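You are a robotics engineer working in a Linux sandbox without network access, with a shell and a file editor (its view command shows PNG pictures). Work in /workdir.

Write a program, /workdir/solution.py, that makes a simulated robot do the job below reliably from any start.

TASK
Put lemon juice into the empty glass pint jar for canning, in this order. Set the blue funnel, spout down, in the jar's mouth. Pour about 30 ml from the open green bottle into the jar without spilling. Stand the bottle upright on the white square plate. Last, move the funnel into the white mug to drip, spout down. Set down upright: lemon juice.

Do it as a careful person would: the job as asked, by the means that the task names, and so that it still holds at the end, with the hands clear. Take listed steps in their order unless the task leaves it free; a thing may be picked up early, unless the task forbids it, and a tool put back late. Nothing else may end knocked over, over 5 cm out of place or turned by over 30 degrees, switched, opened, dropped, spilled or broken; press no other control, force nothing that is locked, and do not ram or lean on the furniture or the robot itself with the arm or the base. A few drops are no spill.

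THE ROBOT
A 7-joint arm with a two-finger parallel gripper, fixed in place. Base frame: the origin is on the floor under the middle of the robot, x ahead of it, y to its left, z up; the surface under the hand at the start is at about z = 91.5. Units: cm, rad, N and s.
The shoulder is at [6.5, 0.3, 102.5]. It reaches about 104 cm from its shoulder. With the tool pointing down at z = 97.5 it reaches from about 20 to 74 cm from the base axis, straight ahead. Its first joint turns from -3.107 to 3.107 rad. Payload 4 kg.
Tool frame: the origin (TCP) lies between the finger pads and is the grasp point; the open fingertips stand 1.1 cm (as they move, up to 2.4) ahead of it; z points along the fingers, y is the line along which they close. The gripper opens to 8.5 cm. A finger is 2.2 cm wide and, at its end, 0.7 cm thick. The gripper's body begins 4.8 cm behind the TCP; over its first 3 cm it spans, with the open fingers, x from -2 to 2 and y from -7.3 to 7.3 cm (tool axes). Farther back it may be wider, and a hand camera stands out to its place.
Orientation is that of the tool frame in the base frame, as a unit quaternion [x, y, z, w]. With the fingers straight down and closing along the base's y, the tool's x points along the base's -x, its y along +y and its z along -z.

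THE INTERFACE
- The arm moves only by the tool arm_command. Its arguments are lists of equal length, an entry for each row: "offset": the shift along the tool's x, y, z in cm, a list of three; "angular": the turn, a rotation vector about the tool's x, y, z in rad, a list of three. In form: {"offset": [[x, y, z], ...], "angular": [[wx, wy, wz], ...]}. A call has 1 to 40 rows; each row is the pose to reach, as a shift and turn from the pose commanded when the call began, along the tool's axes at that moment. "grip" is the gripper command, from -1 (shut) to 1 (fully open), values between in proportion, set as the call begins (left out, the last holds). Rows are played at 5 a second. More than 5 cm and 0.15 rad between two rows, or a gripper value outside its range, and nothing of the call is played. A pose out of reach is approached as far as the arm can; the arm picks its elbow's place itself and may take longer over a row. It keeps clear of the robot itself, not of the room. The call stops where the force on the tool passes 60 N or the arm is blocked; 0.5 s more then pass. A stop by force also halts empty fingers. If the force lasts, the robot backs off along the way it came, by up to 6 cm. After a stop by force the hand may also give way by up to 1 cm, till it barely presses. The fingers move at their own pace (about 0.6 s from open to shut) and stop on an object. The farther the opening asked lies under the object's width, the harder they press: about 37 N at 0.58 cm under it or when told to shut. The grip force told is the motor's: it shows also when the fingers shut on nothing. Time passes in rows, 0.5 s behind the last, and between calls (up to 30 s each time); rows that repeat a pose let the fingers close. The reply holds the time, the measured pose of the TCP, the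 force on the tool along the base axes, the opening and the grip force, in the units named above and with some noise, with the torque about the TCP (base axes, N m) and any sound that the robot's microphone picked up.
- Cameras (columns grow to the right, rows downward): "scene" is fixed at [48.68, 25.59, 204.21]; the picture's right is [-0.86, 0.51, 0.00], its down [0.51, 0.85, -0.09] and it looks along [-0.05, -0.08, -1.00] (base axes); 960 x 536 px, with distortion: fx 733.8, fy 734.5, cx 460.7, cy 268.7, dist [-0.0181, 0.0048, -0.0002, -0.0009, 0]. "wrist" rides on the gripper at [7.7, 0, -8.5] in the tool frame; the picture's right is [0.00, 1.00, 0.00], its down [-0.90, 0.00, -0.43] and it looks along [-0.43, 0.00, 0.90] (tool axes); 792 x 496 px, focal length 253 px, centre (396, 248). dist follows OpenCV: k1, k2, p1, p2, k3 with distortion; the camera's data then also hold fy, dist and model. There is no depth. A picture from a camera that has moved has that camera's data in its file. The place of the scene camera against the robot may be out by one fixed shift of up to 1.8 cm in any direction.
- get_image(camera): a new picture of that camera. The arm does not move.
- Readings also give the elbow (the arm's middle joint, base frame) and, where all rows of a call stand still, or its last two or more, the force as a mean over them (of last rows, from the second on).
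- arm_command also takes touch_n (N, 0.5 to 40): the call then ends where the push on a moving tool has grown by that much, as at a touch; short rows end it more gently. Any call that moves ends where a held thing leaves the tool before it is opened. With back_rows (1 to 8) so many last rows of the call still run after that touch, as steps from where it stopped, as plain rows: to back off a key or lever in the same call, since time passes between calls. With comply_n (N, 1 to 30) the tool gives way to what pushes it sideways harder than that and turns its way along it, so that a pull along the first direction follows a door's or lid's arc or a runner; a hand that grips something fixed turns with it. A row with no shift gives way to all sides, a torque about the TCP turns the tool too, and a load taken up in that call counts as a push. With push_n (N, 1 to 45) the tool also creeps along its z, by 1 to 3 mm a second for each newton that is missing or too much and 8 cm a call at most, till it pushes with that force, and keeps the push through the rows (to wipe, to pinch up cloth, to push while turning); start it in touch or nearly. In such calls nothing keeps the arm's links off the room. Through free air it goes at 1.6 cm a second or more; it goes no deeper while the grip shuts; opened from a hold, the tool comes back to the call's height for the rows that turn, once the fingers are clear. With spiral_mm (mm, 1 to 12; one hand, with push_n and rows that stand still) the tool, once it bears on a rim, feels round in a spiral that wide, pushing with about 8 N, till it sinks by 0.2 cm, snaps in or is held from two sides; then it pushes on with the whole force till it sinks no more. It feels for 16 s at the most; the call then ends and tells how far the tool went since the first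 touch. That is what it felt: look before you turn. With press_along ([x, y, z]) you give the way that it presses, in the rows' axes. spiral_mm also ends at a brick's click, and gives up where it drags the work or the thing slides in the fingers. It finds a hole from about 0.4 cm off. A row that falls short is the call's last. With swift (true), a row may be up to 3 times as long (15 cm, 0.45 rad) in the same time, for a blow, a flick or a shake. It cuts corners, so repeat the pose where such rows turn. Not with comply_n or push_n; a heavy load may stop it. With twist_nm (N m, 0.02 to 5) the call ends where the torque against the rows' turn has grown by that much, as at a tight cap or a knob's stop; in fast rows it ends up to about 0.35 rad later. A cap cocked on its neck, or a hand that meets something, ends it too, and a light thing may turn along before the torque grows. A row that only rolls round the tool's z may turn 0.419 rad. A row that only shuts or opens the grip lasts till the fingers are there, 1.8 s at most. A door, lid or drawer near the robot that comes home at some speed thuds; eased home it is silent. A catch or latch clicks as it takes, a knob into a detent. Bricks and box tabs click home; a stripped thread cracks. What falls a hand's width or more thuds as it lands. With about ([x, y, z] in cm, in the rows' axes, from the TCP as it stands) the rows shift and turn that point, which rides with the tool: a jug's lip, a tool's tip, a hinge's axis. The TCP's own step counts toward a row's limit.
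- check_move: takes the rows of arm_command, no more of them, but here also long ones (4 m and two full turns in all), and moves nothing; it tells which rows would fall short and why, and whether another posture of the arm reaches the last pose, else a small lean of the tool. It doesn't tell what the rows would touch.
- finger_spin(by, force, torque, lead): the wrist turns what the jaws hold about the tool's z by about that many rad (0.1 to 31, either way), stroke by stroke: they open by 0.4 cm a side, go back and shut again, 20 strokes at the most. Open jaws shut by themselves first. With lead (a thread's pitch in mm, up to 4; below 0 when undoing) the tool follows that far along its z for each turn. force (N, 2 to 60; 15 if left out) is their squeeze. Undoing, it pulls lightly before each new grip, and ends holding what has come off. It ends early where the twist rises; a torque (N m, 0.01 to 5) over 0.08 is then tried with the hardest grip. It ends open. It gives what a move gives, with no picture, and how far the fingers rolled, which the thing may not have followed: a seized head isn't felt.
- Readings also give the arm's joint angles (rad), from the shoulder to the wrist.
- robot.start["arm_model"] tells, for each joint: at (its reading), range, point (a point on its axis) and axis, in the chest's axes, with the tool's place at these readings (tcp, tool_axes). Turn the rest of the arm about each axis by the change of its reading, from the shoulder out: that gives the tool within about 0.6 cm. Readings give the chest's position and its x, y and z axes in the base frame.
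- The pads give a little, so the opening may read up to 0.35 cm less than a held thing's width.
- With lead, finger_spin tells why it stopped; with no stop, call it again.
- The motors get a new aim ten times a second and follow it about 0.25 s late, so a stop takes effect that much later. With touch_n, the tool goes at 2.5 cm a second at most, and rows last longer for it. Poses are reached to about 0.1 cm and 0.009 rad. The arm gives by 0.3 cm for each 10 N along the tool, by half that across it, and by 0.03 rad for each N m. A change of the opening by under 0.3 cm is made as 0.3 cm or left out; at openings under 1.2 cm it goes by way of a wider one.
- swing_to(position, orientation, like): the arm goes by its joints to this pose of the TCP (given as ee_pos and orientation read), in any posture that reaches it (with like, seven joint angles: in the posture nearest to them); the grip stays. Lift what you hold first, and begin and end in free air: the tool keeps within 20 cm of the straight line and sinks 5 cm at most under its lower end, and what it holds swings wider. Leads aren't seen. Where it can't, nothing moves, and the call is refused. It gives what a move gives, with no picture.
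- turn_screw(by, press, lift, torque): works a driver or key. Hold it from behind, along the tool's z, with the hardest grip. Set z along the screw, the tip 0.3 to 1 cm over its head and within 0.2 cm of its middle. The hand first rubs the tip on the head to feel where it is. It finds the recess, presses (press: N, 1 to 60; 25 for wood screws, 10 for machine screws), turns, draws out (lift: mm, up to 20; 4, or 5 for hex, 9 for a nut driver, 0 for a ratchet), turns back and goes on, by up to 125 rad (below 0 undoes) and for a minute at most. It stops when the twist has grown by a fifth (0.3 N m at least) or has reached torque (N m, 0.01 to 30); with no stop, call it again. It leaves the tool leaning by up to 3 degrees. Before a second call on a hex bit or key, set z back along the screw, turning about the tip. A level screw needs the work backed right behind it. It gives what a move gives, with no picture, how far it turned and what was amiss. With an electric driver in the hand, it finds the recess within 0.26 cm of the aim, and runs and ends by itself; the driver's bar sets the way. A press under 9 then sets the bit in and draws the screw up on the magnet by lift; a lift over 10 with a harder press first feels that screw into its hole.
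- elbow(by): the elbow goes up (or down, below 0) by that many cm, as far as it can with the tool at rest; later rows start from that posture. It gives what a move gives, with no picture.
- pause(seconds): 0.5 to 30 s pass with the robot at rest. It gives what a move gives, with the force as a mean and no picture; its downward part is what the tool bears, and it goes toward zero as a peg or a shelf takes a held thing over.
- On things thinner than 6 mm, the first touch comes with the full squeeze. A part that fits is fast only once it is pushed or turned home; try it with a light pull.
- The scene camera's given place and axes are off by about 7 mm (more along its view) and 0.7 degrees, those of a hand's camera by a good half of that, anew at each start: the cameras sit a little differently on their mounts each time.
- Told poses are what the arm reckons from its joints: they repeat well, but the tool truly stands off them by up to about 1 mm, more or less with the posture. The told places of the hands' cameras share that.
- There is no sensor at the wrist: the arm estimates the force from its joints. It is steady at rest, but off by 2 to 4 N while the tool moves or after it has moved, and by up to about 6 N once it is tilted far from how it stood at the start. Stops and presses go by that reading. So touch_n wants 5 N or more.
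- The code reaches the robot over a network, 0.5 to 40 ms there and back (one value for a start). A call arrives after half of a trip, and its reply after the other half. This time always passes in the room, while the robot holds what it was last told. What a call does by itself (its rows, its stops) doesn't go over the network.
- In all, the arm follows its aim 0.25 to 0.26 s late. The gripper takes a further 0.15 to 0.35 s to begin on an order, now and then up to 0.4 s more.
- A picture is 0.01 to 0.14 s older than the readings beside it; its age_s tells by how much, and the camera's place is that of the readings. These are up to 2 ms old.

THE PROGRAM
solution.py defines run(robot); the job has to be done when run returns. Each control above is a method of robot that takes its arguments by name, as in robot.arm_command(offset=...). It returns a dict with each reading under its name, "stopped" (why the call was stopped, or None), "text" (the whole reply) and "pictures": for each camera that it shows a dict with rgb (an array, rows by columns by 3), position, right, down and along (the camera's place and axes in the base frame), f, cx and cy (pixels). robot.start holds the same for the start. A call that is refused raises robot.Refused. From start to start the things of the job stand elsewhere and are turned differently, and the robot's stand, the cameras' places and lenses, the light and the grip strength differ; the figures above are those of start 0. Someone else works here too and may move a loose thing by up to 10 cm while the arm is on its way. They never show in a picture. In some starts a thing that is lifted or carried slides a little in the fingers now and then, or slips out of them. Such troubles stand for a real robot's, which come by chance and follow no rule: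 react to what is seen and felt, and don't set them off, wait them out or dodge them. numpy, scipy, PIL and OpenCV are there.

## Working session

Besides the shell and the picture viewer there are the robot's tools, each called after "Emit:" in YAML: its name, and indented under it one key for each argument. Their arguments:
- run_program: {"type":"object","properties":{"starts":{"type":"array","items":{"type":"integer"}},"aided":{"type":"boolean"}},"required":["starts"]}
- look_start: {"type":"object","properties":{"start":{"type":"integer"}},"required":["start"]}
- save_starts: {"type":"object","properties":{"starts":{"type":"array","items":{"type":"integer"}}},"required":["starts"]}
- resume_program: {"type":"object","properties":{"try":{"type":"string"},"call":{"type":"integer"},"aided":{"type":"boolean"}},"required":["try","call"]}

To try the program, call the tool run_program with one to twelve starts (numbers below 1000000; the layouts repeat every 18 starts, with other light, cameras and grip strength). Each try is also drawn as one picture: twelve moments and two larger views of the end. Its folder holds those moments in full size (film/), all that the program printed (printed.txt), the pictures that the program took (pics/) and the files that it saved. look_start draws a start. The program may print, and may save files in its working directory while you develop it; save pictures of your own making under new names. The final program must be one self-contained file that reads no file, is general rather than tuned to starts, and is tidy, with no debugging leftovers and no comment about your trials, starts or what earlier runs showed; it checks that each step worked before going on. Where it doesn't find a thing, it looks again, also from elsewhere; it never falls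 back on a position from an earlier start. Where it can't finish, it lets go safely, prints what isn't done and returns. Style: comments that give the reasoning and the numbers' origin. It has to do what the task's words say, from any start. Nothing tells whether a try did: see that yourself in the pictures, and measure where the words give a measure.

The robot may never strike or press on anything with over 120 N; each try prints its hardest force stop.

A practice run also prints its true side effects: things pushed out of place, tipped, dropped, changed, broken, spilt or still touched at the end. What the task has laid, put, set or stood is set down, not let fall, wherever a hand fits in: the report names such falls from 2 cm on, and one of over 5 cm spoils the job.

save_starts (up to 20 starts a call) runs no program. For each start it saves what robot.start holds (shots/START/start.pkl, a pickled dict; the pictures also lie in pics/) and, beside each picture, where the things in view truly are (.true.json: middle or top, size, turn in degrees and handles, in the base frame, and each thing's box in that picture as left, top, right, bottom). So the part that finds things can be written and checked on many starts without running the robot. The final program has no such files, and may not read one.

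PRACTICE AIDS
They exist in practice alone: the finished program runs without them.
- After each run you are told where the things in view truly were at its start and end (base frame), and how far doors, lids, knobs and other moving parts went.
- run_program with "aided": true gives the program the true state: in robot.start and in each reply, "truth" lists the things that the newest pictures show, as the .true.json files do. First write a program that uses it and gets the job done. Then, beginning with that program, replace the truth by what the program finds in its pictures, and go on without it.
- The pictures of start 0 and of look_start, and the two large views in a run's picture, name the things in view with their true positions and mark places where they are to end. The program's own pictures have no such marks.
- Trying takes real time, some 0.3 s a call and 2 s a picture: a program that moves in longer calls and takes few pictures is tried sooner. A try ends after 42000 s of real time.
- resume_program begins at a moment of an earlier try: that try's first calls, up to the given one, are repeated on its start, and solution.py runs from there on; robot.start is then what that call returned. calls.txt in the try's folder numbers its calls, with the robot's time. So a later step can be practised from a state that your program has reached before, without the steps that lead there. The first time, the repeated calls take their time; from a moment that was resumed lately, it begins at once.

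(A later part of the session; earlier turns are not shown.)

```bash
cd /workdir/dev; wc -l src/*.py dbg.py; cat src/a_head.py
```

```text
  117 src/a_head.py
  388 src/b_see.py
  333 src/c_plan.py
  448 src/d_job.py
   64 dbg.py
 1350 total
"""Funnel into the pint jar, 30 ml of lemon juice through it, bottle onto the plate, funnel into the mug.

The scene camera says roughly where things stand. The wrist camera, calibrated on the funnel, gives the
last millimetres, the pose of whatever is held, and the juice level. Every path is first rehearsed on a
model of the arm among the things found. Units are cm, N, s and ml; angles are in degrees unless noted.
"""
from collections import namedtuple

import cv2
import numpy as np
from scipy.ndimage import map_coordinates
from scipy.optimize import brentq, least_squares
from scipy.spatial.transform import Rotation

UP = np.array([0.0, 0.0, 1.0])
CAMERA = np.array([7.7, 0.0, -8.5])     # the wrist camera in the tool frame, from the robot's description
COUNTER = 91.5                  # height of the work surface, from the robot's description

# Sizes of the things, measured in calibrated wrist pictures. Heights count from each thing's foot.
FUNNEL_R, FUNNEL_H, SPOUT_R = 5.93, 5.75, 2.75
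FUNNEL_WALL, WALL_R = 32.0, 5.45    # the cone's slope against its axis, and where pads hold it at the rim
JAR_LIP_R, JAR_H = 3.1, 12.8
MUG_R, MUG_H = 3.9, 9.5
RIM_IN_JAR, RIM_IN_MUG = 16.45, 13.05   # height of the funnel's rim once its shoulder rests on the vessel
SEATS = {"jar": RIM_IN_JAR, "mug": RIM_IN_MUG}
PLATE_R, PLATE_H, PLATE_FLOOR = 11.2, 2.2, 0.6
BOTTLE_R, BOTTLE_H, MOUTH_R = 3.9, 24.35, 1.2
COLLAR_R, COLLAR_Z, COLLAR_H = 1.525, 22.7, 0.48    # the yellow ring on the bottle's neck
LABEL_TOP = 15.25
BOTTLE_Z = np.array([0.2, 0.8, 15.5, 17.7, 19.5, 20.7, 21.2, 21.6, 22.1, BOTTLE_H])
BOTTLE_INSIDE = np.array([3.3, 3.8, 3.8, 3.68, 3.2, 2.5, 2.0, 1.62, 1.17, 1.15])
BOTTLE_OUTSIDE = np.array([3.9, 3.9, 3.9, 3.78, 3.3, 2.6, 2.1, 1.75, 1.55, 1.25])
STOVE_H = 28.0                  # the stove's back, which walls in the counter on the left


class Trouble(Exception):
    """A step did not go as planned; the text says how."""


# ---------------------------------------------------------------------------------------------- geometry

class Pose(namedtuple("Pose", "p R")):
    """A place and the three axes (columns of R) of a frame. a @ b puts b, given in a, into a's parent."""

    def __matmul__(self, other):
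        return Pose(self.p + self.R @ other.p, self.R @ other.R)

    def inverse(self):
        return Pose(-self.R.T @ self.p, self.R.T)

    def carry(self, points):
        return points @ self.R.T + self.p

    def shifted(self, by):
        return Pose(self.p + by, self.R)

    def backed(self, by):
        return Pose(self.p - by * self.R[:, 2], self.R)

    def at_height(self, z):
        return Pose(np.r_[self.p[:2], z], self.R)


def unit(v):
    return v / np.linalg.norm(v)


def turn(axis, degrees):
    return Rotation.from_rotvec(np.radians(degrees) * np.asarray(axis, float)).as_matrix()


def heading(degrees):
    return turn(UP, degrees)[:, 0]


def lean(axis):
    """Degrees between an axis and the vertical."""
    return np.degrees(np.arccos(np.clip(axis[2], -1, 1)))


def apart(a, b):
    return np.hypot(a[0] - b[0], a[1] - b[1])


def upright(xy, height, yaw=0.0):
    return Pose(np.array([xy[0], xy[1], COUNTER + height]), turn(UP, yaw))


def along(point, axis):
    """The pose of a round thing with this axis, turned as little as possible from upright."""
    side = np.cross(UP, axis)
    return Pose(np.asarray(point, float), turn(side / (np.linalg.norm(side) + 1e-12), lean(unit(axis))))


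def tool_axes(yaw, pitch):
    """Fingers heading along yaw and pitched below level, with the camera on top."""
    return turn(UP, yaw) @ turn([0, 1, 0], pitch) @ np.array([[0.0, 0, 1], [0, -1, 0], [1, 0, 0]])


def circle(radius, z=0.0, count=120):
    t = np.linspace(0, 2 * np.pi, count, endpoint=False)
    return np.c_[radius * np.cos(t), radius * np.sin(t), np.full(count, z)]


def between(a, b, step=3.0, swing=6.0):
    """Evenly spaced poses from a (left out) to b, at most step cm and swing degrees apart."""
    w = Rotation.from_matrix(a.R.T @ b.R).as_rotvec()
    count = int(max(1, np.ceil(np.linalg.norm(b.p - a.p) / step), np.ceil(np.degrees(np.linalg.norm(w)) / swing)))
    shares = np.arange(1, count + 1) / count
    turns = Rotation.from_rotvec(np.outer(shares, w)).as_matrix()
    return [Pose(a.p + s * (b.p - a.p), a.R @ t) for s, t in zip(shares, turns)]


def through(poses, **spacing):
    return [pose for a, b in zip(poses, poses[1:]) for pose in between(a, b, **spacing)]
```

```bash
cd /workdir/dev; cat src/d_job.py
```

```text
# ---------------------------------------------------------------------------------------------- the arm

class Arm:
    """Moves given as poses in the base frame. A move that is stopped or falls short raises Trouble."""

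    def __init__(self, robot):
        self.robot, self.reading = robot, robot.start
        self.mount = np.zeros(6)

    @property
    def pose(self):
        return Pose(np.array(self.reading["ee_pos"], float),
                    Rotation.from_quat(self.reading["orientation"]).as_matrix())

    @property
    def opening(self):
        return self.reading["opening"]

    def play(self, poses, opening=None, **options):
        """Play the poses as rows and tell why that was stopped, if it was.

        Rows count from the measured pose, which takes the sag under a load out of the next move.
        """
        if opening is not None:
            options["grip"] = 2 * opening / OPEN - 1
        for first in range(0, len(poses), 40):
            steps = [self.pose.inverse() @ pose for pose in poses[first:first + 40]]
            self.reading = self.robot.arm_command(
                offset=[step.p.tolist() for step in steps],
                angular=[Rotation.from_matrix(step.R).as_rotvec().tolist() for step in steps], **options)
            if self.reading["stopped"]:
                return self.reading["stopped"]
        return None

    def rows(self, poses, **options):
        stopped = self.play(poses, **options)
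        if stopped or np.linalg.norm(self.pose.p - poses[-1].p) > 1.0:
            raise Trouble(f"a move did not arrive ({stopped or 'out of reach'})")

    def move(self, *poses, step=3.0, swing=6.0, **options):
        """Go through the poses, resting for a row at each so that no corner is cut."""
        legs = zip((self.pose,) + poses, poses)
        self.rows([row for a, b in legs for row in between(a, b, step, swing) + [b]], **options)

    def swing(self, pose, posture):
        """Go by the joints to the pose, in a posture like the given one."""
        self.reading = self.robot.swing_to(
            position=pose.p.tolist(), orientation=Rotation.from_matrix(pose.R).as_quat().tolist(), like=posture)
        if self.reading["stopped"]:
            raise Trouble(f"a swing did not arrive ({self.reading['stopped']})")

    def lower(self, goal, force):
        """Creep to the goal and tell how far above it something was touched, or None if nothing was."""
        stopped = self.play(between(self.pose, goal, step=0.3), touch_n=force)
        return self.pose.p[2] - goal.p[2] if stopped else None

    def grip(self, opening):
        self.play([self.pose] * 4, opening)

    def pause(self, seconds):
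        self.reading = self.robot.pause(seconds=seconds)

    def look(self):
        return View(self.robot.get_image(camera="wrist")["pictures"]["wrist"], self.mount)


# ---------------------------------------------------------------------------------------------- the job

# Where the hand looks from (x, y, yaw, pitch). From the first, the arm is out of the scene camera's way.
LOOKOUTS = [[(30, -4, 0, 55), (30, 16, 10, 55), (50, 16, 30, 60), (48, -4, -20, 60)],
            [(30, -4, 0, 55), (38, 20, 30, 45), (58, 10, 10, 50), (44, -12, -15, 60)]]
ELBOW_UP = [0.0, -0.5, 0.0, 1.7, 0.0, 1.1, 0.0]     # a posture with every joint far from its limits
# With the elbow out to the right and the wrist bent the other way, the level hand can roll to both sides.
ELBOW_OUT = [1.75, -0.51, 1.92, 1.54, 2.2, -1.35, -1.46]
STEPS = ["set the funnel in the jar", "pour the juice", "stand the bottle on the plate",
         "move the funnel into the mug"]


class Job:
    def __init__(self, robot):
        self.robot, self.arm, self.chain, self.room = robot, Arm(robot), Chain(robot.start), Room()
        self.calibrated = False
        self.views = []                 # the wrist views of the last survey
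        self.overview = None            # and its scene view
        self.scene_shift = np.zeros(2)  # corrects the scene camera's told place
        self.full = None                # what the bottle held before it was first tilted
        self.poured = 0.0
        self.held = None                # the name of what is in the hand
        self.grasp = None               # the tool's pose in the frame of what it holds
        self.home = None                # the pose that this had when it was taken
        self.trail = []                 # the poses by which the hand can go back

    @property
    def pouring(self):
        """Whether juice is still to be poured."""
        return self.poured < ENOUGH

    def planner(self, room=None):
        return Planner(self.chain, room or self.room, self.arm.reading["joint angles"], self.arm.pose)

    @staticmethod
    def chosen(route, goal):
        if route is None:
            raise Trouble(f"there is no clear way to {goal}")
        return route

    # ---- looking

    def scene(self):
        return View(self.robot.get_image(camera="scene")["pictures"]["scene"]).shifted(self.scene_shift)

    def survey(self, lookouts):
        """Look round with the empty hand and find everything anew."""
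        arm, room = self.arm, self.room
        poses = [Pose(np.array([x, y, HIGH + 4.0]), tool_axes(yaw, pitch)) for x, y, yaw, pitch in lookouts]
        arm.play(between(arm.pose, arm.pose.at_height(max(arm.pose.p[2], HIGH + 4.0))))
        arm.grip(OPEN)
        arm.swing(poses[0], ELBOW_UP)
        self.overview, self.views = self.scene(), [arm.look()]
        for pose in poses[1:]:
            arm.move(pose, step=4.0)
            self.views.append(arm.look())

        self.find_funnel()
        seen = spot("funnel", [self.overview], Chart(room.funnel.p, 10.0), room.funnel.p[2] - COUNTER)
        if not self.calibrated and seen is not None and apart(seen, room.funnel.p) < 4.0:
            self.scene_shift = self.scene_shift + room.funnel.p[:2] - seen
            self.overview = View(self.overview.picture).shifted(self.scene_shift)
        if room.stove is None:
            room.stove = stove_side(self.views)

        for name in ("bottle", "plate", "berries", "mug", "jar"):
            if room.funnel_in(name):
                room.xy[name] = room.funnel.p[:2]
            elif not (name == "plate" and room.bottle_on_plate()):
                avoid = [room.funnel.p, room.xy["bottle"], room.xy["mug"]] if name == "jar" else []
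                xy = spot(name, self.views + [self.overview], avoid=avoid)
                if xy is not None:
                    room.xy[name] = xy
                elif name != "berries":
                    raise Trouble(f"the {name} was not found")
            if name == "bottle":
                xy = spot("collar", self.views, Chart(room.xy[name], 4.0, cell=0.1))
                if xy is None:
                    raise Trouble("the bottle does not stand upright")
                room.xy[name] = xy

    def find_funnel(self):
        """Fit the funnel to the survey's views; while it stands on the counter, that calibrates the camera."""
        heights = (FUNNEL_H, RIM_IN_MUG, RIM_IN_JAR)
        ratings = [rate("funnel", self.views, height=height) for height in heights]
        best = int(np.argmax([score for _, score in ratings]))
        guess = upright(ratings[best][0], heights[best])
        if self.calibrated:
            fit = fit_funnel(self.views, guess, RESTING)
        else:
            fit = fit_funnel(self.views, guess, STANDING, mount=np.zeros(6))
        if np.sort(fit.support)[-2:].mean() < 0.65:     # in the other views the fingers may hide it
            raise Trouble("the funnel was not found")
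        self.room.funnel = fit.pose
        if not self.calibrated:
            self.arm.mount = fit.mount
            self.views = [view.mounted(fit.mount) for view in self.views]

    def see_funnel(self, view):
        """Make sure that the funnel is still in its place, and give its exact pose."""
        fit = fit_funnel([view], self.room.funnel, STANDING)
        if fit.support[0] < 0.4 or apart(fit.pose.p, self.room.funnel.p) > 1.2:
            raise Trouble("the funnel has been moved")
        return fit.pose

    def see_bottle(self):
        """Make sure that the bottle is still in its place, and give that place exactly."""
        xy = self.room.xy["bottle"]
        collar = collar_in(self.arm.look(), upright(xy, self.room.footing(xy) + COLLAR_Z), 1.5)
        if collar is None:
            raise Trouble("the bottle has been moved")
        return collar[:2]

    def see_held_funnel(self):
        """Measure how the funnel sits in the fingers; gives the view."""
        view, tool = self.arm.look(), self.arm.pose
        fit = fit_funnel([view], tool @ self.grasp.inverse(), PINCHED, frame=tool)
        # The wall holds the pads 0.4 cm apart, and the hand hides a third of the outline.
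        if self.arm.opening < 0.15 or fit.support[0] < 0.35:
            raise Trouble("the funnel is not properly in the fingers")
        self.grasp = fit.pose.inverse() @ tool
        return view

    def see_held_bottle(self):
        """Measure how the bottle sits in the fingers; gives the view and the bottle's pose."""
        view, tool = self.arm.look(), self.arm.pose
        bottle = bottle_in_hand(view, tool, tool @ self.grasp.inverse(), self.squash())
        if bottle is None or self.arm.opening < 6.0:
            raise Trouble("the bottle is not properly in the fingers")
        self.grasp = bottle.inverse() @ tool
        if self.pouring and not label_shows(self.grasp):
            raise Trouble("the bottle has slid too far to be poured from")
        return view, bottle

    def squash(self):
        return self.arm.opening / (2 * BOTTLE_R)

    def juice(self):
        """The millilitres in the bottle, held upright."""
        for _ in range(3):
            self.arm.pause(1.5)     # lets the juice come to rest
            level = juice_level(*self.see_held_bottle(), self.squash())
            if level is not None:
                return volume(level)
        raise Trouble("the juice level cannot be seen")

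    # ---- the funnel

    def move_funnel(self, vessel):
        self.take_funnel(vessel)
        self.seat_funnel(vessel)

    def take_funnel(self, vessel):
        arm, room = self.arm, self.room
        poses = self.chosen(self.planner().take_funnel(vessel), "the funnel").poses
        arm.move(*poses[1:3], opening=ASTRIDE)
        self.see_funnel(arm.look())
        arm.move(poses[3])
        view = arm.look()
        funnel = self.see_funnel(view)
        if not self.calibrated:
            # A near view together with the far ones tells the camera's shift from its turn.
            fit = fit_funnel(self.views + [view], room.funnel, STANDING, mount=arm.mount)
            funnel, arm.mount, self.calibrated = fit.pose, fit.mount, True
        shift = funnel.p - room.funnel.p
        room.funnel = room.funnel.shifted(shift)
        self.close_on("funnel", room.funnel, poses[4].shifted(shift))
        # A short lift shows whether it is held, before it is high enough to fall far.
        arm.move(arm.pose.shifted(1.5 * UP), step=0.5)
        self.see_held_funnel()
        self.carry(arm.pose.shifted(3.0 * UP), step=1.0)

    def seat_funnel(self, vessel):
        arm, room = self.arm, self.room
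        for _ in range(4):
            poses = self.chosen(self.planner().carry_funnel(self.grasp, vessel), f"the {vessel}").poses
            self.carry(*poses[1:3], step=2.0, swing=5.0)
            view = self.see_held_funnel()
            others = [room.xy[name] for name in ("jar", "mug", "bottle") if name != vessel]
            xy = spot(vessel, [view], Chart(room.xy[vessel], 15.0, cell=0.1), avoid=others)
            if xy is None:
                raise Trouble(f"the {vessel} is no longer there")
            room.xy[vessel] = xy
            if apart(xy, view.place) < 1.0:
                room.xy[vessel] = mouth_middle(view, xy, KINDS[vessel].height)
                break
        else:
            raise Trouble(f"the {vessel} does not stay in its place")

        def seated():
            """The tool's pose with the funnel, as it now sits in the fingers, level in the vessel."""
            funnel = poses[5] @ self.grasp.inverse()
            level = along(funnel.p, funnel.R[:, 2]).R.T @ funnel.R
            return Pose(upright(room.xy[vessel], SEATS[vessel]).p, level) @ self.grasp

        over = poses[4].p - poses[5].p
        self.carry(seated().at_height(poses[3].p[2]), seated().shifted(over), step=1.5)
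        # The jar's mouth leaves the spout 0.2 cm of play: where it lands on the lip, it is tried all round.
        for nudge in [np.zeros(3), np.zeros(3), *circle(0.3, count=6)]:
            self.see_held_funnel()
            arm.move(seated().shifted(nudge + 0.8 * over), step=1.0, swing=3.0)
            touched = arm.lower(seated().shifted(nudge - 1.0 * UP), force=5.0)
            if touched is None:
                raise Trouble(f"the {vessel} was not felt under the funnel")
            if touched < 2.0:
                return self.release()
            arm.move(arm.pose.shifted(1.5 * UP), step=0.5)
        raise Trouble(f"the spout does not go into the {vessel}")

    # ---- the bottle

    def take_bottle(self, poses, grip):
        """Go along a planned approach, checking on the way, and close the fingers on the bottle."""
        arm, room = self.arm, self.room
        arm.move(*poses[1:3], opening=OPEN)
        self.see_bottle()
        arm.move(poses[3])
        xy = self.see_bottle()
        grasp, room.xy["bottle"] = poses[4].shifted(np.r_[xy - room.xy["bottle"], room.footing(xy)]), xy
        self.close_on("bottle", grasp @ grip.inverse(), grasp)

    def has_room(self, xy):
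        """Whether, with the bottle at this place, there is a way to do everything up to standing it on the plate."""
        room = self.room.but(bottle=xy)
        if self.pouring and not room.funnel_in("jar"):
            if self.planner(room).take_funnel("jar") is None:
                return False
            room = room.but(upright(room.xy["jar"], RIM_IN_JAR))
        route = Planner(self.chain, room, ELBOW_OUT).serve(self.pouring)
        return route is not None and route.gap > 1.0

    def shift_bottle(self):
        """Stand the hemmed-in bottle on the nearest bare place that it can be served from."""
        arm, room, tried = self.arm, self.room, []
        places = bare_places(self.overview, Chart(room.xy["bottle"], 30.0, cell=0.5))
        for xy in sorted(places, key=lambda xy: apart(xy, room.xy["bottle"])):
            # The hand needs about 18 cm between the bottle and the middle of the funnel in the jar.
            if (apart(xy, room.xy["jar"]) > 18.0 and 35.0 < xy[0] < 72.0 and all(apart(xy, t) > 4.0 for t in tried)
                    and room.gap(upright(xy, 0.1).carry(BOTTLE_BODY), skip=("bottle",), floor=-5.0) > 2.5):
                tried.append(xy)
                route = self.planner().shift_bottle(xy)
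                if route is not None and self.has_room(xy):
                    break
        else:
            raise Trouble("there is no place from which the bottle can be served")
        self.take_bottle(route.poses, STEEP_GRIP)
        self.carry(arm.pose.shifted(3.5 * UP), step=0.6)
        self.carry(route.poses[6], step=1.0, swing=3.0)
        self.lower(route.poses[7])
        self.release()

    def serve(self):
        """Take the bottle, pour what is still missing, and stand it on the plate."""
        arm = self.arm
        arm.swing(self.chain.place(ELBOW_OUT)[0], ELBOW_OUT)
        self.take_bottle(self.chosen(self.planner().serve(self.pouring), "the bottle").poses, BOTTLE_GRIP)
        self.carry(arm.pose.shifted(1.0 * UP), step=0.4)
        self.see_held_bottle()
        if self.pouring:
            self.pour()
        self.stand_bottle()

    def pour(self):
        arm, room = self.arm, self.room
        deepest = dip(self.juice() - AMOUNT, AMOUNT).max()
        route = self.chosen(self.planner().pour(self.grasp, deepest), "the pouring place")
        self.carry(*route.poses[1:4], step=1.5, swing=4.0)

        def poses(tilts):
            return [pouring_pose(room.funnel.p, self.grasp, *route.way, tilt) for tilt in tilts]

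        def tilt_to(goal):
            tilts = np.linspace(lean((arm.pose @ self.grasp.inverse()).R[:, 2]), goal, 21)
            arm.rows(through([arm.pose] + poses([*tilts[1:], goal]), step=2.0))

        for _ in range(6):
            juice = self.juice()
            self.full = self.full or juice
            self.poured = self.full - juice
            if not self.pouring:
                return
            # Too little can be topped up and too much cannot, so the aim is 1 ml low.
            tilts = dip(juice, AMOUNT - 1.0 - self.poured)
            try:
                tilt_to(tilts[0])
                arm.pause(1.0)
                self.see_funnel(self.see_held_bottle()[0])
                arm.move(*poses(tilts[:1]))
                arm.rows(poses(tilts[1:]))
                arm.pause(1.5)      # lets the last drop fall into the funnel
            finally:
                tilt_to(0.0)
        raise Trouble("too little juice comes out")

    def stand_bottle(self):
        room, planned = self.room, self.grasp
        poses = self.chosen(self.planner().stand_bottle(planned, room.xy["plate"], PLATE_FLOOR), "the plate").poses
        self.carry(*poses[1:4], step=1.5, swing=4.0)
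        self.see_held_bottle()
        self.lower(poses[4] @ planned.inverse() @ self.grasp)
        # On the plate's sloping edge the foot would stand higher than on its floor.
        if self.see_held_bottle()[1].p[2] > COUNTER + PLATE_FLOOR + 0.7:
            raise Trouble("the plate has been moved")
        self.release()

    # ---- holding and letting go

    def close_on(self, name, thing, grasp):
        """Slide the open fingers onto a thing at this pose, feeling for anything in their way, and shut them."""
        self.trail = [self.arm.pose]
        self.arm.move(grasp.backed(5.5))
        self.arm.move(grasp, step=0.5, touch_n=8.0)
        self.arm.grip(0.0)
        self.held, self.home, self.grasp, self.trail = name, thing, thing.inverse() @ grasp, []

    def carry(self, *poses, **speed):
        """Move with something in the hand, and note the way in case it has to be put back."""
        for pose in poses:
            self.arm.move(pose, **speed)
            self.trail.append(pose)

    def lower(self, goal):
        """Bring what is held down to where the tool's pose goal puts it, feeling for the surface."""
        self.arm.move(goal.shifted(2.0 * UP), step=0.8, swing=3.0)
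        if self.arm.lower(goal.shifted(-1.2 * UP), force=6.0) is None:
            raise Trouble("nothing was felt under what is held")

    def release(self):
        self.arm.grip(2.0 if self.held == "funnel" else OPEN)
        self.held, self.trail = None, []
        self.arm.move(self.arm.pose.backed(7.0), step=1.0)

    def recover(self):
        """Go back the way the hand came, and put back what it still holds."""
        arm = self.arm
        if self.held is not None and arm.opening < 0.15:
            self.held, self.trail = None, []
        for pose in reversed(self.trail):
            arm.play(between(arm.pose, pose, step=1.5, swing=4.0))
        self.trail = []
        if self.held is not None:
            goal = self.home @ self.grasp
            arm.play(between(arm.pose, goal.shifted(1.0 * UP), step=0.5, swing=3.0), touch_n=6.0)
            arm.lower(goal.shifted(-0.5 * UP), force=6.0)
            self.release()

    # ---- the order of things

    def remaining(self):
        """What is still to be done, by what the last survey showed."""
        if self.pouring:
            return STEPS[1:] if self.room.funnel_in("jar") else STEPS
        if not self.room.bottle_on_plate():
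            return STEPS[2:]
        return [] if self.room.funnel_in("mug") else STEPS[3:]

    def advance(self, step):
        if step == STEPS[3]:
            self.move_funnel("mug")
        elif not self.has_room(self.room.xy["bottle"]):
            self.shift_bottle()
        elif step == STEPS[0]:
            self.move_funnel("jar")
        else:
            self.serve()


def run(robot):
    job, remaining, troubles = Job(robot), STEPS, 0
    for _ in range(9):
        try:
            job.survey(LOOKOUTS[troubles % 2])
            remaining = job.remaining()
            if not remaining:
                print(f"Done: {job.poured:.0f} ml poured.")
                return
            job.advance(remaining[0])
        except (Trouble, robot.Refused) as trouble:
            print(f"Trying again, as {trouble}.")
            troubles += 1
            job.recover()
    print("Not done:", ", ".join(remaining) + ".")
```

```bash
cd /workdir/dev; cat src/b_see.py
```

```text
# ---------------------------------------------------------------------------------------------- pictures

# How strongly a pixel has a colour, from its red, green and blue. Differences of channels change
# linearly across a blurred edge, so the middle of their step is the true edge.
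TINTS = {
    "blue": lambda r, g, b: np.minimum(b - r, 1.8 * (g - r)),   # the navy pot and the stove lack the green
    "yellow": lambda r, g, b: np.minimum.reduce([r - b, 2.5 * r - 2 * g, 3 * g - 2 * r]),   # not lime, not wood
    "juice": lambda r, g, b: 0.6 * r + g - b,                   # juice is brighter than the empty green wall
    "green": lambda r, g, b: np.minimum(g - b, 4 * (g - r)),
    "red": lambda r, g, b: r - 2 * g + b,
    "white": lambda r, g, b: np.minimum(np.minimum(r, g), b),
    "grey": lambda r, g, b: (r + g + b) / 3,
}


class View:
    """A picture and its camera. mount corrects the told camera: a shift and a turn (rad) in its own axes."""

    def __init__(self, picture, mount=np.zeros(6), tints=None):
        self.picture = picture
        self.tints = {} if tints is None else tints
        told = np.array([picture["right"], picture["down"], picture["along"]], float)
        self.place = np.asarray(picture["position"], float) + mount[:3] @ told
        self.axes = Rotation.from_rotvec(mount[3:]).as_matrix().T @ told
        self.focal = np.array([picture["f"], picture.get("fy") or picture["f"]], float)
        self.middle = np.array([picture["cx"], picture["cy"]], float)
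        self.size = np.array(np.shape(picture["rgb"])[1::-1])

    def mounted(self, mount):
        return View(self.picture, mount, self.tints)

    def shifted(self, xy):
        return self.mounted(np.r_[self.axes[:, :2] @ xy, 0, 0, 0])

    def tint(self, name):
        if name not in self.tints:
            rgb = cv2.GaussianBlur(np.asarray(self.picture["rgb"], np.float32), (0, 0), 0.6)
            self.tints[name] = TINTS[name](*cv2.split(rgb))
        return self.tints[name]

    def project(self, points):
        local = (points - self.place) @ self.axes.T
        xy = local[..., :2] / np.maximum(local[..., 2:], 0.5)
        if self.picture.get("dist") is not None:
            k1, k2, p1, p2, k3 = self.picture["dist"]
            x, y = xy[..., 0], xy[..., 1]
            r2 = np.minimum(x * x + y * y, 2.0)
            xy = xy * (1 + r2 * (k1 + r2 * (k2 + r2 * k3)))[..., None] + np.stack(
                [2 * p1 * x * y + p2 * (r2 + 2 * x * x), p1 * (r2 + 2 * y * y) + 2 * p2 * x * y], -1)
        return xy * self.focal + self.middle

    def shows(self, pixels):
        return np.all((pixels > 2) & (pixels < self.size - 3), axis=-1)

    def sample(self, name, points):
        """A tint at a two-dimensional array of points in space."""
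        pixels = self.project(points).astype(np.float32)
        return cv2.remap(self.tint(name), pixels, None, cv2.INTER_LINEAR, borderMode=cv2.BORDER_REPLICATE)


class Chart:
    """A level grid onto which pictures are laid, so that a rim at a known height shows in its true size."""

    def __init__(self, middle, half, cell=0.2):
        self.cell = cell
        steps = np.arange(-half, half + cell / 2, cell)
        self.xy = np.stack(np.meshgrid(middle[0] + steps, middle[1] + steps), -1)

    def points(self, height):
        return np.dstack([self.xy, np.full(self.xy.shape[:2], COUNTER + height)])

    def draw(self, view, name, height):
        return view.sample(name, self.points(height))

    def share(self, view, name, height):
        """A tint as a share of the pixel's brightness, which shade does not change."""
        return self.draw(view, name, height) / (self.draw(view, "grey", height) + 15)

    def ring(self, image, inner, outer, weight=np.ones_like):
        """The mean of the image over a ring round each cell, weighted by a function of the bearing."""
        reach = int(outer / self.cell) + 1
        y, x = np.mgrid[-reach:reach + 1, -reach:reach + 1] * self.cell
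        r = np.hypot(x, y)
        band = np.clip((r - inner) / self.cell + 0.5, 0, 1) * np.clip((outer - r) / self.cell + 0.5, 0, 1)
        return cv2.filter2D(image.astype(np.float32), -1, (band * weight(np.arctan2(y, x)) / band.sum()))

    def roundness(self, image, inner, outer, noise):
        """How well the edges in a ring round each cell run along that ring, from -1 to 1."""
        gy, gx = np.gradient(image)
        power = gx * gx + gy * gy + noise ** 2
        return (self.ring((gx * gx - gy * gy) / power, inner, outer, lambda t: np.cos(2 * t))
                + self.ring(2 * gx * gy / power, inner, outer, lambda t: np.sin(2 * t)))

    def distance(self, xy):
        return np.linalg.norm(self.xy - np.asarray(xy)[:2], axis=-1)

    def peak(self, score):
        best = np.unravel_index(np.argmax(score), score.shape)
        top = np.clip(score - 0.85 * score[best], 0, None) * (self.distance(self.xy[best]) < 1.5) + 1e-15
        return np.tensordot(top, self.xy) / top.sum(), float(score[best])


def ramp(value, low, high):
    return np.clip((value - low) / (high - low), 0, 1)


def counter_grey(view):
    """The brightness of the counter, which fills most of the space in front of the robot."""
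    points = Chart((48.0, 6.0), 20.0, cell=1.0).points(0)
    shown = view.shows(view.project(points))
    return np.median(view.sample("grey", points)[shown] if shown.any() else view.tint("grey"))


def whiteness(chart, view, height):
    """0 for the counter and 1 for china."""
    counter = counter_grey(view)
    return ramp(chart.draw(view, "white", height), counter + 15, counter + 0.55 * (255 - counter))


def funnel_score(chart, view, height):
    blue = ramp(chart.share(view, "blue", height), 0.25, 0.55)
    return chart.ring(blue, 4.2, FUNNEL_R - 0.2) - chart.ring(blue, FUNNEL_R + 0.2, FUNNEL_R + 1.2)


def bottle_score(chart, view, height):
    """A lime disc as wide as the bottle; the green spoon and spatula are too narrow to fill one."""
    green = ramp(chart.share(view, "green", height), 0.3, 0.55)
    return chart.ring(green, -1, BOTTLE_R - 0.4) - 0.5 * chart.ring(green, BOTTLE_R + 0.3, BOTTLE_R + 1.5)


def collar_score(chart, view, height):
    yellow = ramp(chart.share(view, "yellow", height), 0.25, 0.7)
    return chart.ring(yellow, 1.1, COLLAR_R + 0.1) - chart.ring(yellow, 2.0, 2.6)


def mug_score(chart, view, height):
    """A white rim with the counter outside it and shade within; the salt jar is white in the middle."""
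    white = whiteness(chart, view, height)
    return (chart.ring(white, MUG_R - 0.5, MUG_R - 0.05) - chart.ring(white, MUG_R + 0.3, MUG_R + 1.0)
            - 0.4 * chart.ring(white, -1, 2.0))


def plate_score(chart, view, height):
    white = whiteness(chart, view, height)
    return chart.ring(white, -1, PLATE_R) - chart.ring(white, PLATE_R + 0.8, PLATE_R + 2.3)


def jar_score(chart, view, height):
    """Clear glass shows only as fine rings. Rings round anything white, black or coloured are other things."""
    grey = chart.draw(view, "grey", height)
    tinted = [ramp(chart.share(view, name, height), 0.3, 0.6) for name in ("blue", "green", "red")]
    filled = np.maximum.reduce(tinted + [whiteness(chart, view, height), ramp(grey / counter_grey(view), 0.65, 0.45)])
    rings = chart.roundness(np.log(grey + 20), JAR_LIP_R - 0.35, JAR_LIP_R + 0.35, chart.cell / 4)
    return rings * (1 - ramp(chart.ring(filled, -1, MUG_R), 0.2, 0.45))


def berries_score(chart, view, height):
    return chart.ring(ramp(chart.share(view, "red", height), 0.4, 0.9), -1, 5.0)


WORK_AREA = Chart((57.0, 6.0), 40.0)    # all of the counter that the arm reaches with its hand pointing down
Kind = namedtuple("Kind", "score height least")     # least lies between the thing's score and clutter's
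KINDS = {
    "funnel": Kind(funnel_score, FUNNEL_H, 0.35),
    "bottle": Kind(bottle_score, 17.0, 0.42),
    "collar": Kind(collar_score, COLLAR_Z, 0.15),
    "mug": Kind(mug_score, MUG_H, 0.2),
    "plate": Kind(plate_score, PLATE_H, 0.55),
    "jar": Kind(jar_score, JAR_H, 0.16),
    "berries": Kind(berries_score, 9.0, 0.42),       # the tall jar of strawberries, only ever an obstacle
}


def rate(name, views, chart=WORK_AREA, height=None, avoid=()):
    """The best place for the named thing and its mean score there. avoid lists where other things stand."""
    kind = KINDS[name]
    height = kind.height if height is None else height
    shown = [view.shows(view.project(chart.points(height))) for view in views]
    score = sum(kind.score(chart, view, height) * seen for view, seen in zip(views, shown))
    score = score / np.maximum(sum(shown), 0.6 * len(views))
    for xy in avoid:
        score = score * (chart.distance(xy) > 6.0)
    return chart.peak(score)


def spot(name, views, chart=WORK_AREA, height=None, avoid=()):
    """Where the named thing stands, or None if nothing on the chart looks enough like it."""
    xy, score = rate(name, views, chart, height, avoid)
    return xy if score >= KINDS[name].least else None


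def bare_places(view, chart):
    """The cells of the chart round which the counter is bare for a bottle's width."""
    shade = abs(np.log(chart.draw(view, "grey", 0) / counter_grey(view) + 0.01))
    tinted = [ramp(chart.share(view, name, 0), 0.3, 0.5) for name in ("blue", "green", "yellow", "red")]
    covered = chart.ring(np.maximum.reduce(tinted + [ramp(shade, 0.4, 0.6)]), -1, BOTTLE_R + 1.5)
    return chart.xy[(covered < 0.02) & view.shows(view.project(chart.points(0)))]


def stove_side(views):
    """The y of the stove's back: the upright plane on which the wrist pictures agree best."""
    x, z = np.meshgrid(np.arange(28, 72, 0.3), COUNTER + np.arange(3, 24, 0.3))
    places = np.arange(22, 50, 0.4)
    agreement = []
    for y in places:
        points = np.dstack([x, np.full_like(x, y), z])
        drawn = [np.log(view.sample("grey", points) + 20) for view in views]
        detail = [cv2.GaussianBlur(d, (0, 0), 1.5) - cv2.GaussianBlur(d, (0, 0), 6) for d in drawn]
        agreement.append(sum(np.corrcoef(a.ravel(), b.ravel())[0, 1] for a, b in zip(detail, detail[1:])))
    return float(places[np.nanargmax(agreement)])


def mouth_middle(view, xy, height):
    """The middle of a jar or mug seen from straight above, where all its rings are concentric."""
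    radii = np.arange(2.3, 4.3, 0.05)[:, None, None] * circle(1.0, count=90)

    def sharpness(middle):
        slope = np.diff(np.log(view.sample("grey", upright(middle, height).p + radii) + 20), axis=0)
        # Capping the slopes keeps a few highlights from outweighing the rest of a ring.
        return np.sum(np.mean(slope / np.hypot(slope, 0.03), axis=1) ** 2)

    chart = Chart(xy, 0.6, cell=0.04)
    return chart.peak(np.apply_along_axis(sharpness, 2, chart.xy))[0]


FUNNEL_OUTLINE = np.r_[circle(FUNNEL_R), circle(SPOUT_R, -FUNNEL_H, 60)]    # from the middle of its rim
Match = namedtuple("Match", "points normals edges")
Fit = namedtuple("Fit", "pose mount support")   # support: per view, the share of the outline that met an edge
PROBES = 100                                    # points along the part of the outline that lies within a picture
# How far a guess of the funnel's pose may be off: along three axes (cm) and about them.
STANDING = (1.5, 1.5, 0.05, 0.3, 0.3, 0.01)     # on the counter
RESTING = (1.5, 1.5, 0.5, 4.0, 4.0, 0.01)       # on or in anything
PINCHED = (0.7, 0.03, 0.7, 0.5, 8.0, 0.01)      # in the tool's axes: it can only slide along the flat pads


def match_outline(view, pose, reach):
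    """Points of the funnel's outline, their outward normals in the picture, and the edges found along these."""
    pixels = view.project(pose.carry(FUNNEL_OUTLINE))
    a = cv2.convexHull(pixels.astype(np.float32), returnPoints=False).ravel()
    b = np.roll(a, -1)
    # Long sides of the hull bridge the hollows between rim and spout, and are no edges of the funnel.
    real = (np.linalg.norm(FUNNEL_OUTLINE[a] - FUNNEL_OUTLINE[b], axis=1) < 1.0) & view.shows(pixels[a])
    a, b = a[real], b[real]
    if len(a) < 10:
        return Match(np.zeros((0, 3)), np.zeros((0, 2)), np.zeros((0, 2)))
    sides = pixels[b] - pixels[a]
    lengths = np.linalg.norm(sides, axis=1) + 1e-9
    marks = (np.arange(PROBES) + 0.5) / PROBES * lengths.sum()
    k = np.searchsorted(np.cumsum(lengths), marks)
    share = (1 - (np.cumsum(lengths)[k] - marks) / lengths[k])[:, None]
    points = FUNNEL_OUTLINE[a[k]] * (1 - share) + FUNNEL_OUTLINE[b[k]] * share
    normals = np.c_[sides[k, 1], -sides[k, 0]] / lengths[k, None]
    start = view.project(pose.carry(points))
    offsets = np.arange(-reach - 1.5, reach + 1.6, 0.25)
    probes = start[:, None] + normals[:, None] * offsets[None, :, None]
    values = map_coordinates(view.tint("blue"), [probes[..., 1], probes[..., 0]], order=1, mode="nearest")
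    if reach > 4:
        values = np.clip(values, 0, 45)     # hides the edges between lit and shaded blue from a wide search
    fall, offsets = values[:, :-12] - values[:, 12:], offsets[6:-6]
    best = fall.max(1, keepdims=True)
    weights = np.clip(fall - 0.6 * best, 0, None) * (abs(offsets - offsets[fall.argmax(1), None]) < 3) + 1e-12
    edges = start + normals * (weights @ offsets / weights.sum(1))[:, None]
    good = (best[:, 0] > 15) & view.shows(edges)    # 15 is well over the grain of a picture
    return Match(points[good], normals[good], edges[good])


def fit_funnel(views, guess, leeway, frame=None, mount=None):
    """Move the funnel from a guessed pose until its outline lies on the edges in all views.

    leeway counts in the given frame, or else in the funnel's own. Given a mount to start from, the camera's
    mount is fitted too, within the accuracy that it is told to have.
    """
    frame = frame or guess
    x, scale = np.zeros(6), np.r_[leeway[:3], np.radians(leeway[3:])]
    if mount is not None:
        x, scale = np.r_[x, mount], np.r_[scale, 0.35, 0.35, 0.8, [0.006] * 3]

    def unpack(x):
        pose = frame @ Pose(x[:3], Rotation.from_rotvec(x[3:6]).as_matrix()) @ frame.inverse() @ guess
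        return pose, views if mount is None else [view.mounted(x[6:]) for view in views]

    def misses(x, matches):
        pose, cameras = unpack(x)
        return [np.sum((view.project(pose.carry(match.points)) - match.edges) * match.normals, axis=1)
                for view, match in zip(cameras, matches)]

    def cost(x, matches, spread):
        # Cauchy's loss: edges of whatever hides part of the funnel count for little. A wide search trusts
        # its edges less, and so keeps closer to the guess.
        miss = np.concatenate(misses(x, matches))
        return np.r_[np.sign(miss) * 0.6 * np.sqrt(np.log1p((miss / spread) ** 2)), x / scale]

    for reach in (30, 20, 12, 6, 3, 3):     # pixels
        pose, cameras = unpack(x)
        matches = [match_outline(view, pose, reach) for view in cameras]
        x = least_squares(cost, x, x_scale=scale, args=(matches, reach / 5), max_nfev=30).x
    return Fit(unpack(x)[0], x[6:], np.array([np.sum(abs(miss) < 1.5) / PROBES for miss in misses(x, matches)]))


def collar_in(view, guess, within, squash=1.0):
    """The middle of the bottle's collar in a close view, no farther than within from a guessed pose; or None.

    Its left, right and lower ends in the picture fix it; the neck hides its far side.
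    The soft bottle narrows in the grip, from foot to neck: squash scales it along the guess's y.
    """
    band = np.r_[circle(COLLAR_R, COLLAR_H / 2), circle(COLLAR_R, -COLLAR_H / 2)] * [1, squash, 1] @ guess.R.T
    tint = view.tint("yellow")

    def ends(middle):
        pixels = view.project(middle + band)
        return np.r_[pixels[:, 0].min(), pixels.max(0)]

    def edge(profile, index):
        """Where a profile steps, to a part of a pixel, near the given index."""
        steps = abs(np.diff(profile[index - 4:index + 4]))
        return index - 3.5 + np.average(np.arange(7), weights=np.clip(steps - 0.25 * steps.max(), 0, None) + 1e-9)

    # A sheen can cut the collar in two, so the blobs are also taken with gaps of a quarter of its width closed.
    yellow, found = (tint > 0.35 * (view.tint("grey") + 15)).astype(np.uint8), []
    closed = cv2.morphologyEx(yellow, cv2.MORPH_CLOSE, np.ones((1, 2 * int(np.ptp(ends(guess.p)[:2]) / 8) + 1)))
    blobs = np.vstack([cv2.connectedComponentsWithStats(mask)[2][1:] for mask in (yellow, closed)])
    for x, y, w, h, area in blobs:
        if area > 40 and h < 1.3 * w and view.shows(np.array([[x - 2, y + h - 2], [x + w + 2, y + h + 2]])).all():
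            across, down = tint[y:y + h].max(0), tint[:, x + 2 * w // 5:x + 3 * w // 5 + 1].mean(1)
            seen = np.array([edge(across, x), edge(across, x + w), edge(down, y + h)])
            found.append(least_squares(lambda middle, seen=seen: ends(middle) - seen, guess.p, max_nfev=20).x)
    best = min(found, key=lambda middle: np.linalg.norm(middle - guess.p), default=None)
    return best if best is not None and np.linalg.norm(best - guess.p) < within else None


def label_shows(grasp):
    """Whether the camera sees the label's top edge above the palm, with this grasp on the bottle."""
    sight = grasp.inverse().carry(np.array([-BOTTLE_R, 0, LABEL_TOP])) - CAMERA
    return -sight[0] < 1.77 * sight[2]      # the palm's edge lies a little over 60 degrees below the tool's z


def bottle_in_hand(view, tool, guess, squash):
    """The pose of the held bottle's foot, from its collar and the top edge of its label; or None.

    The guess has x along the fingers and y across them. The flat pads let the bottle turn only about y.
    """
    collar = collar_in(view, guess @ Pose(COLLAR_Z * UP, np.eye(3)), 3.0, squash)
    if collar is None:
        return None
    edge = circle(BOTTLE_R, LABEL_TOP) * [1, squash, 1]
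    edge = edge[edge[:, 0] < -0.7 * BOTTLE_R]

    def pitched(degrees):
        return Pose(collar, guess.R @ turn([0, 1, 0], degrees)) @ Pose(-COLLAR_Z * UP, np.eye(3))

    def contrast(degrees):
        above, below = view.sample("green", pitched(degrees).carry(edge + np.array([0.12, -0.12])[:, None, None] * UP))
        return np.mean(np.clip(above, 0, 70) - np.clip(below, 0, 70))

    # Where the palm or a sheen hides the label's edge, the bottle is taken not to have turned.
    if not label_shows(pitched(0.0).inverse() @ tool):
        return pitched(0.0)
    return pitched(summit(contrast, np.arange(-15, 15, 0.1), least=15) or 0.0)


def juice_level(view, bottle, squash):
    """The height of the juice over the foot of the upright bottle, or None.

    The far edge of the surface is used, because the label can hide the near one.
    """
    level_axes = along(bottle.p, bottle.R[:, 2]).R.T @ bottle.R
    arc = circle(1.0) * [1, squash, 1]
    arc = arc[arc[:, 0] > 0.4] @ level_axes.T

    def contrast(level):
        edge = bottle.carry(level * UP) + arc * np.interp(level, BOTTLE_Z, BOTTLE_INSIDE)
        juice, wall = view.sample("juice", edge + np.array([-0.1, 0.1])[:, None, None] * UP)
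        return np.mean(np.clip(juice - wall, -40, 40))

    return summit(contrast, np.arange(9.0, 20.0, 0.01), least=8)


def summit(function, values, least):
    """The middle of a function's highest peak over the values, or None if that stays under least."""
    heights = np.array([function(value) for value in values])
    best = np.argmax(heights)
    if heights[best] < least:
        return None
    weights = np.clip(heights - 0.5 * heights[best], 0, None)
    hills = np.cumsum(weights == 0)
    return float(np.average(values, weights=weights * (hills == hills[best])))
```

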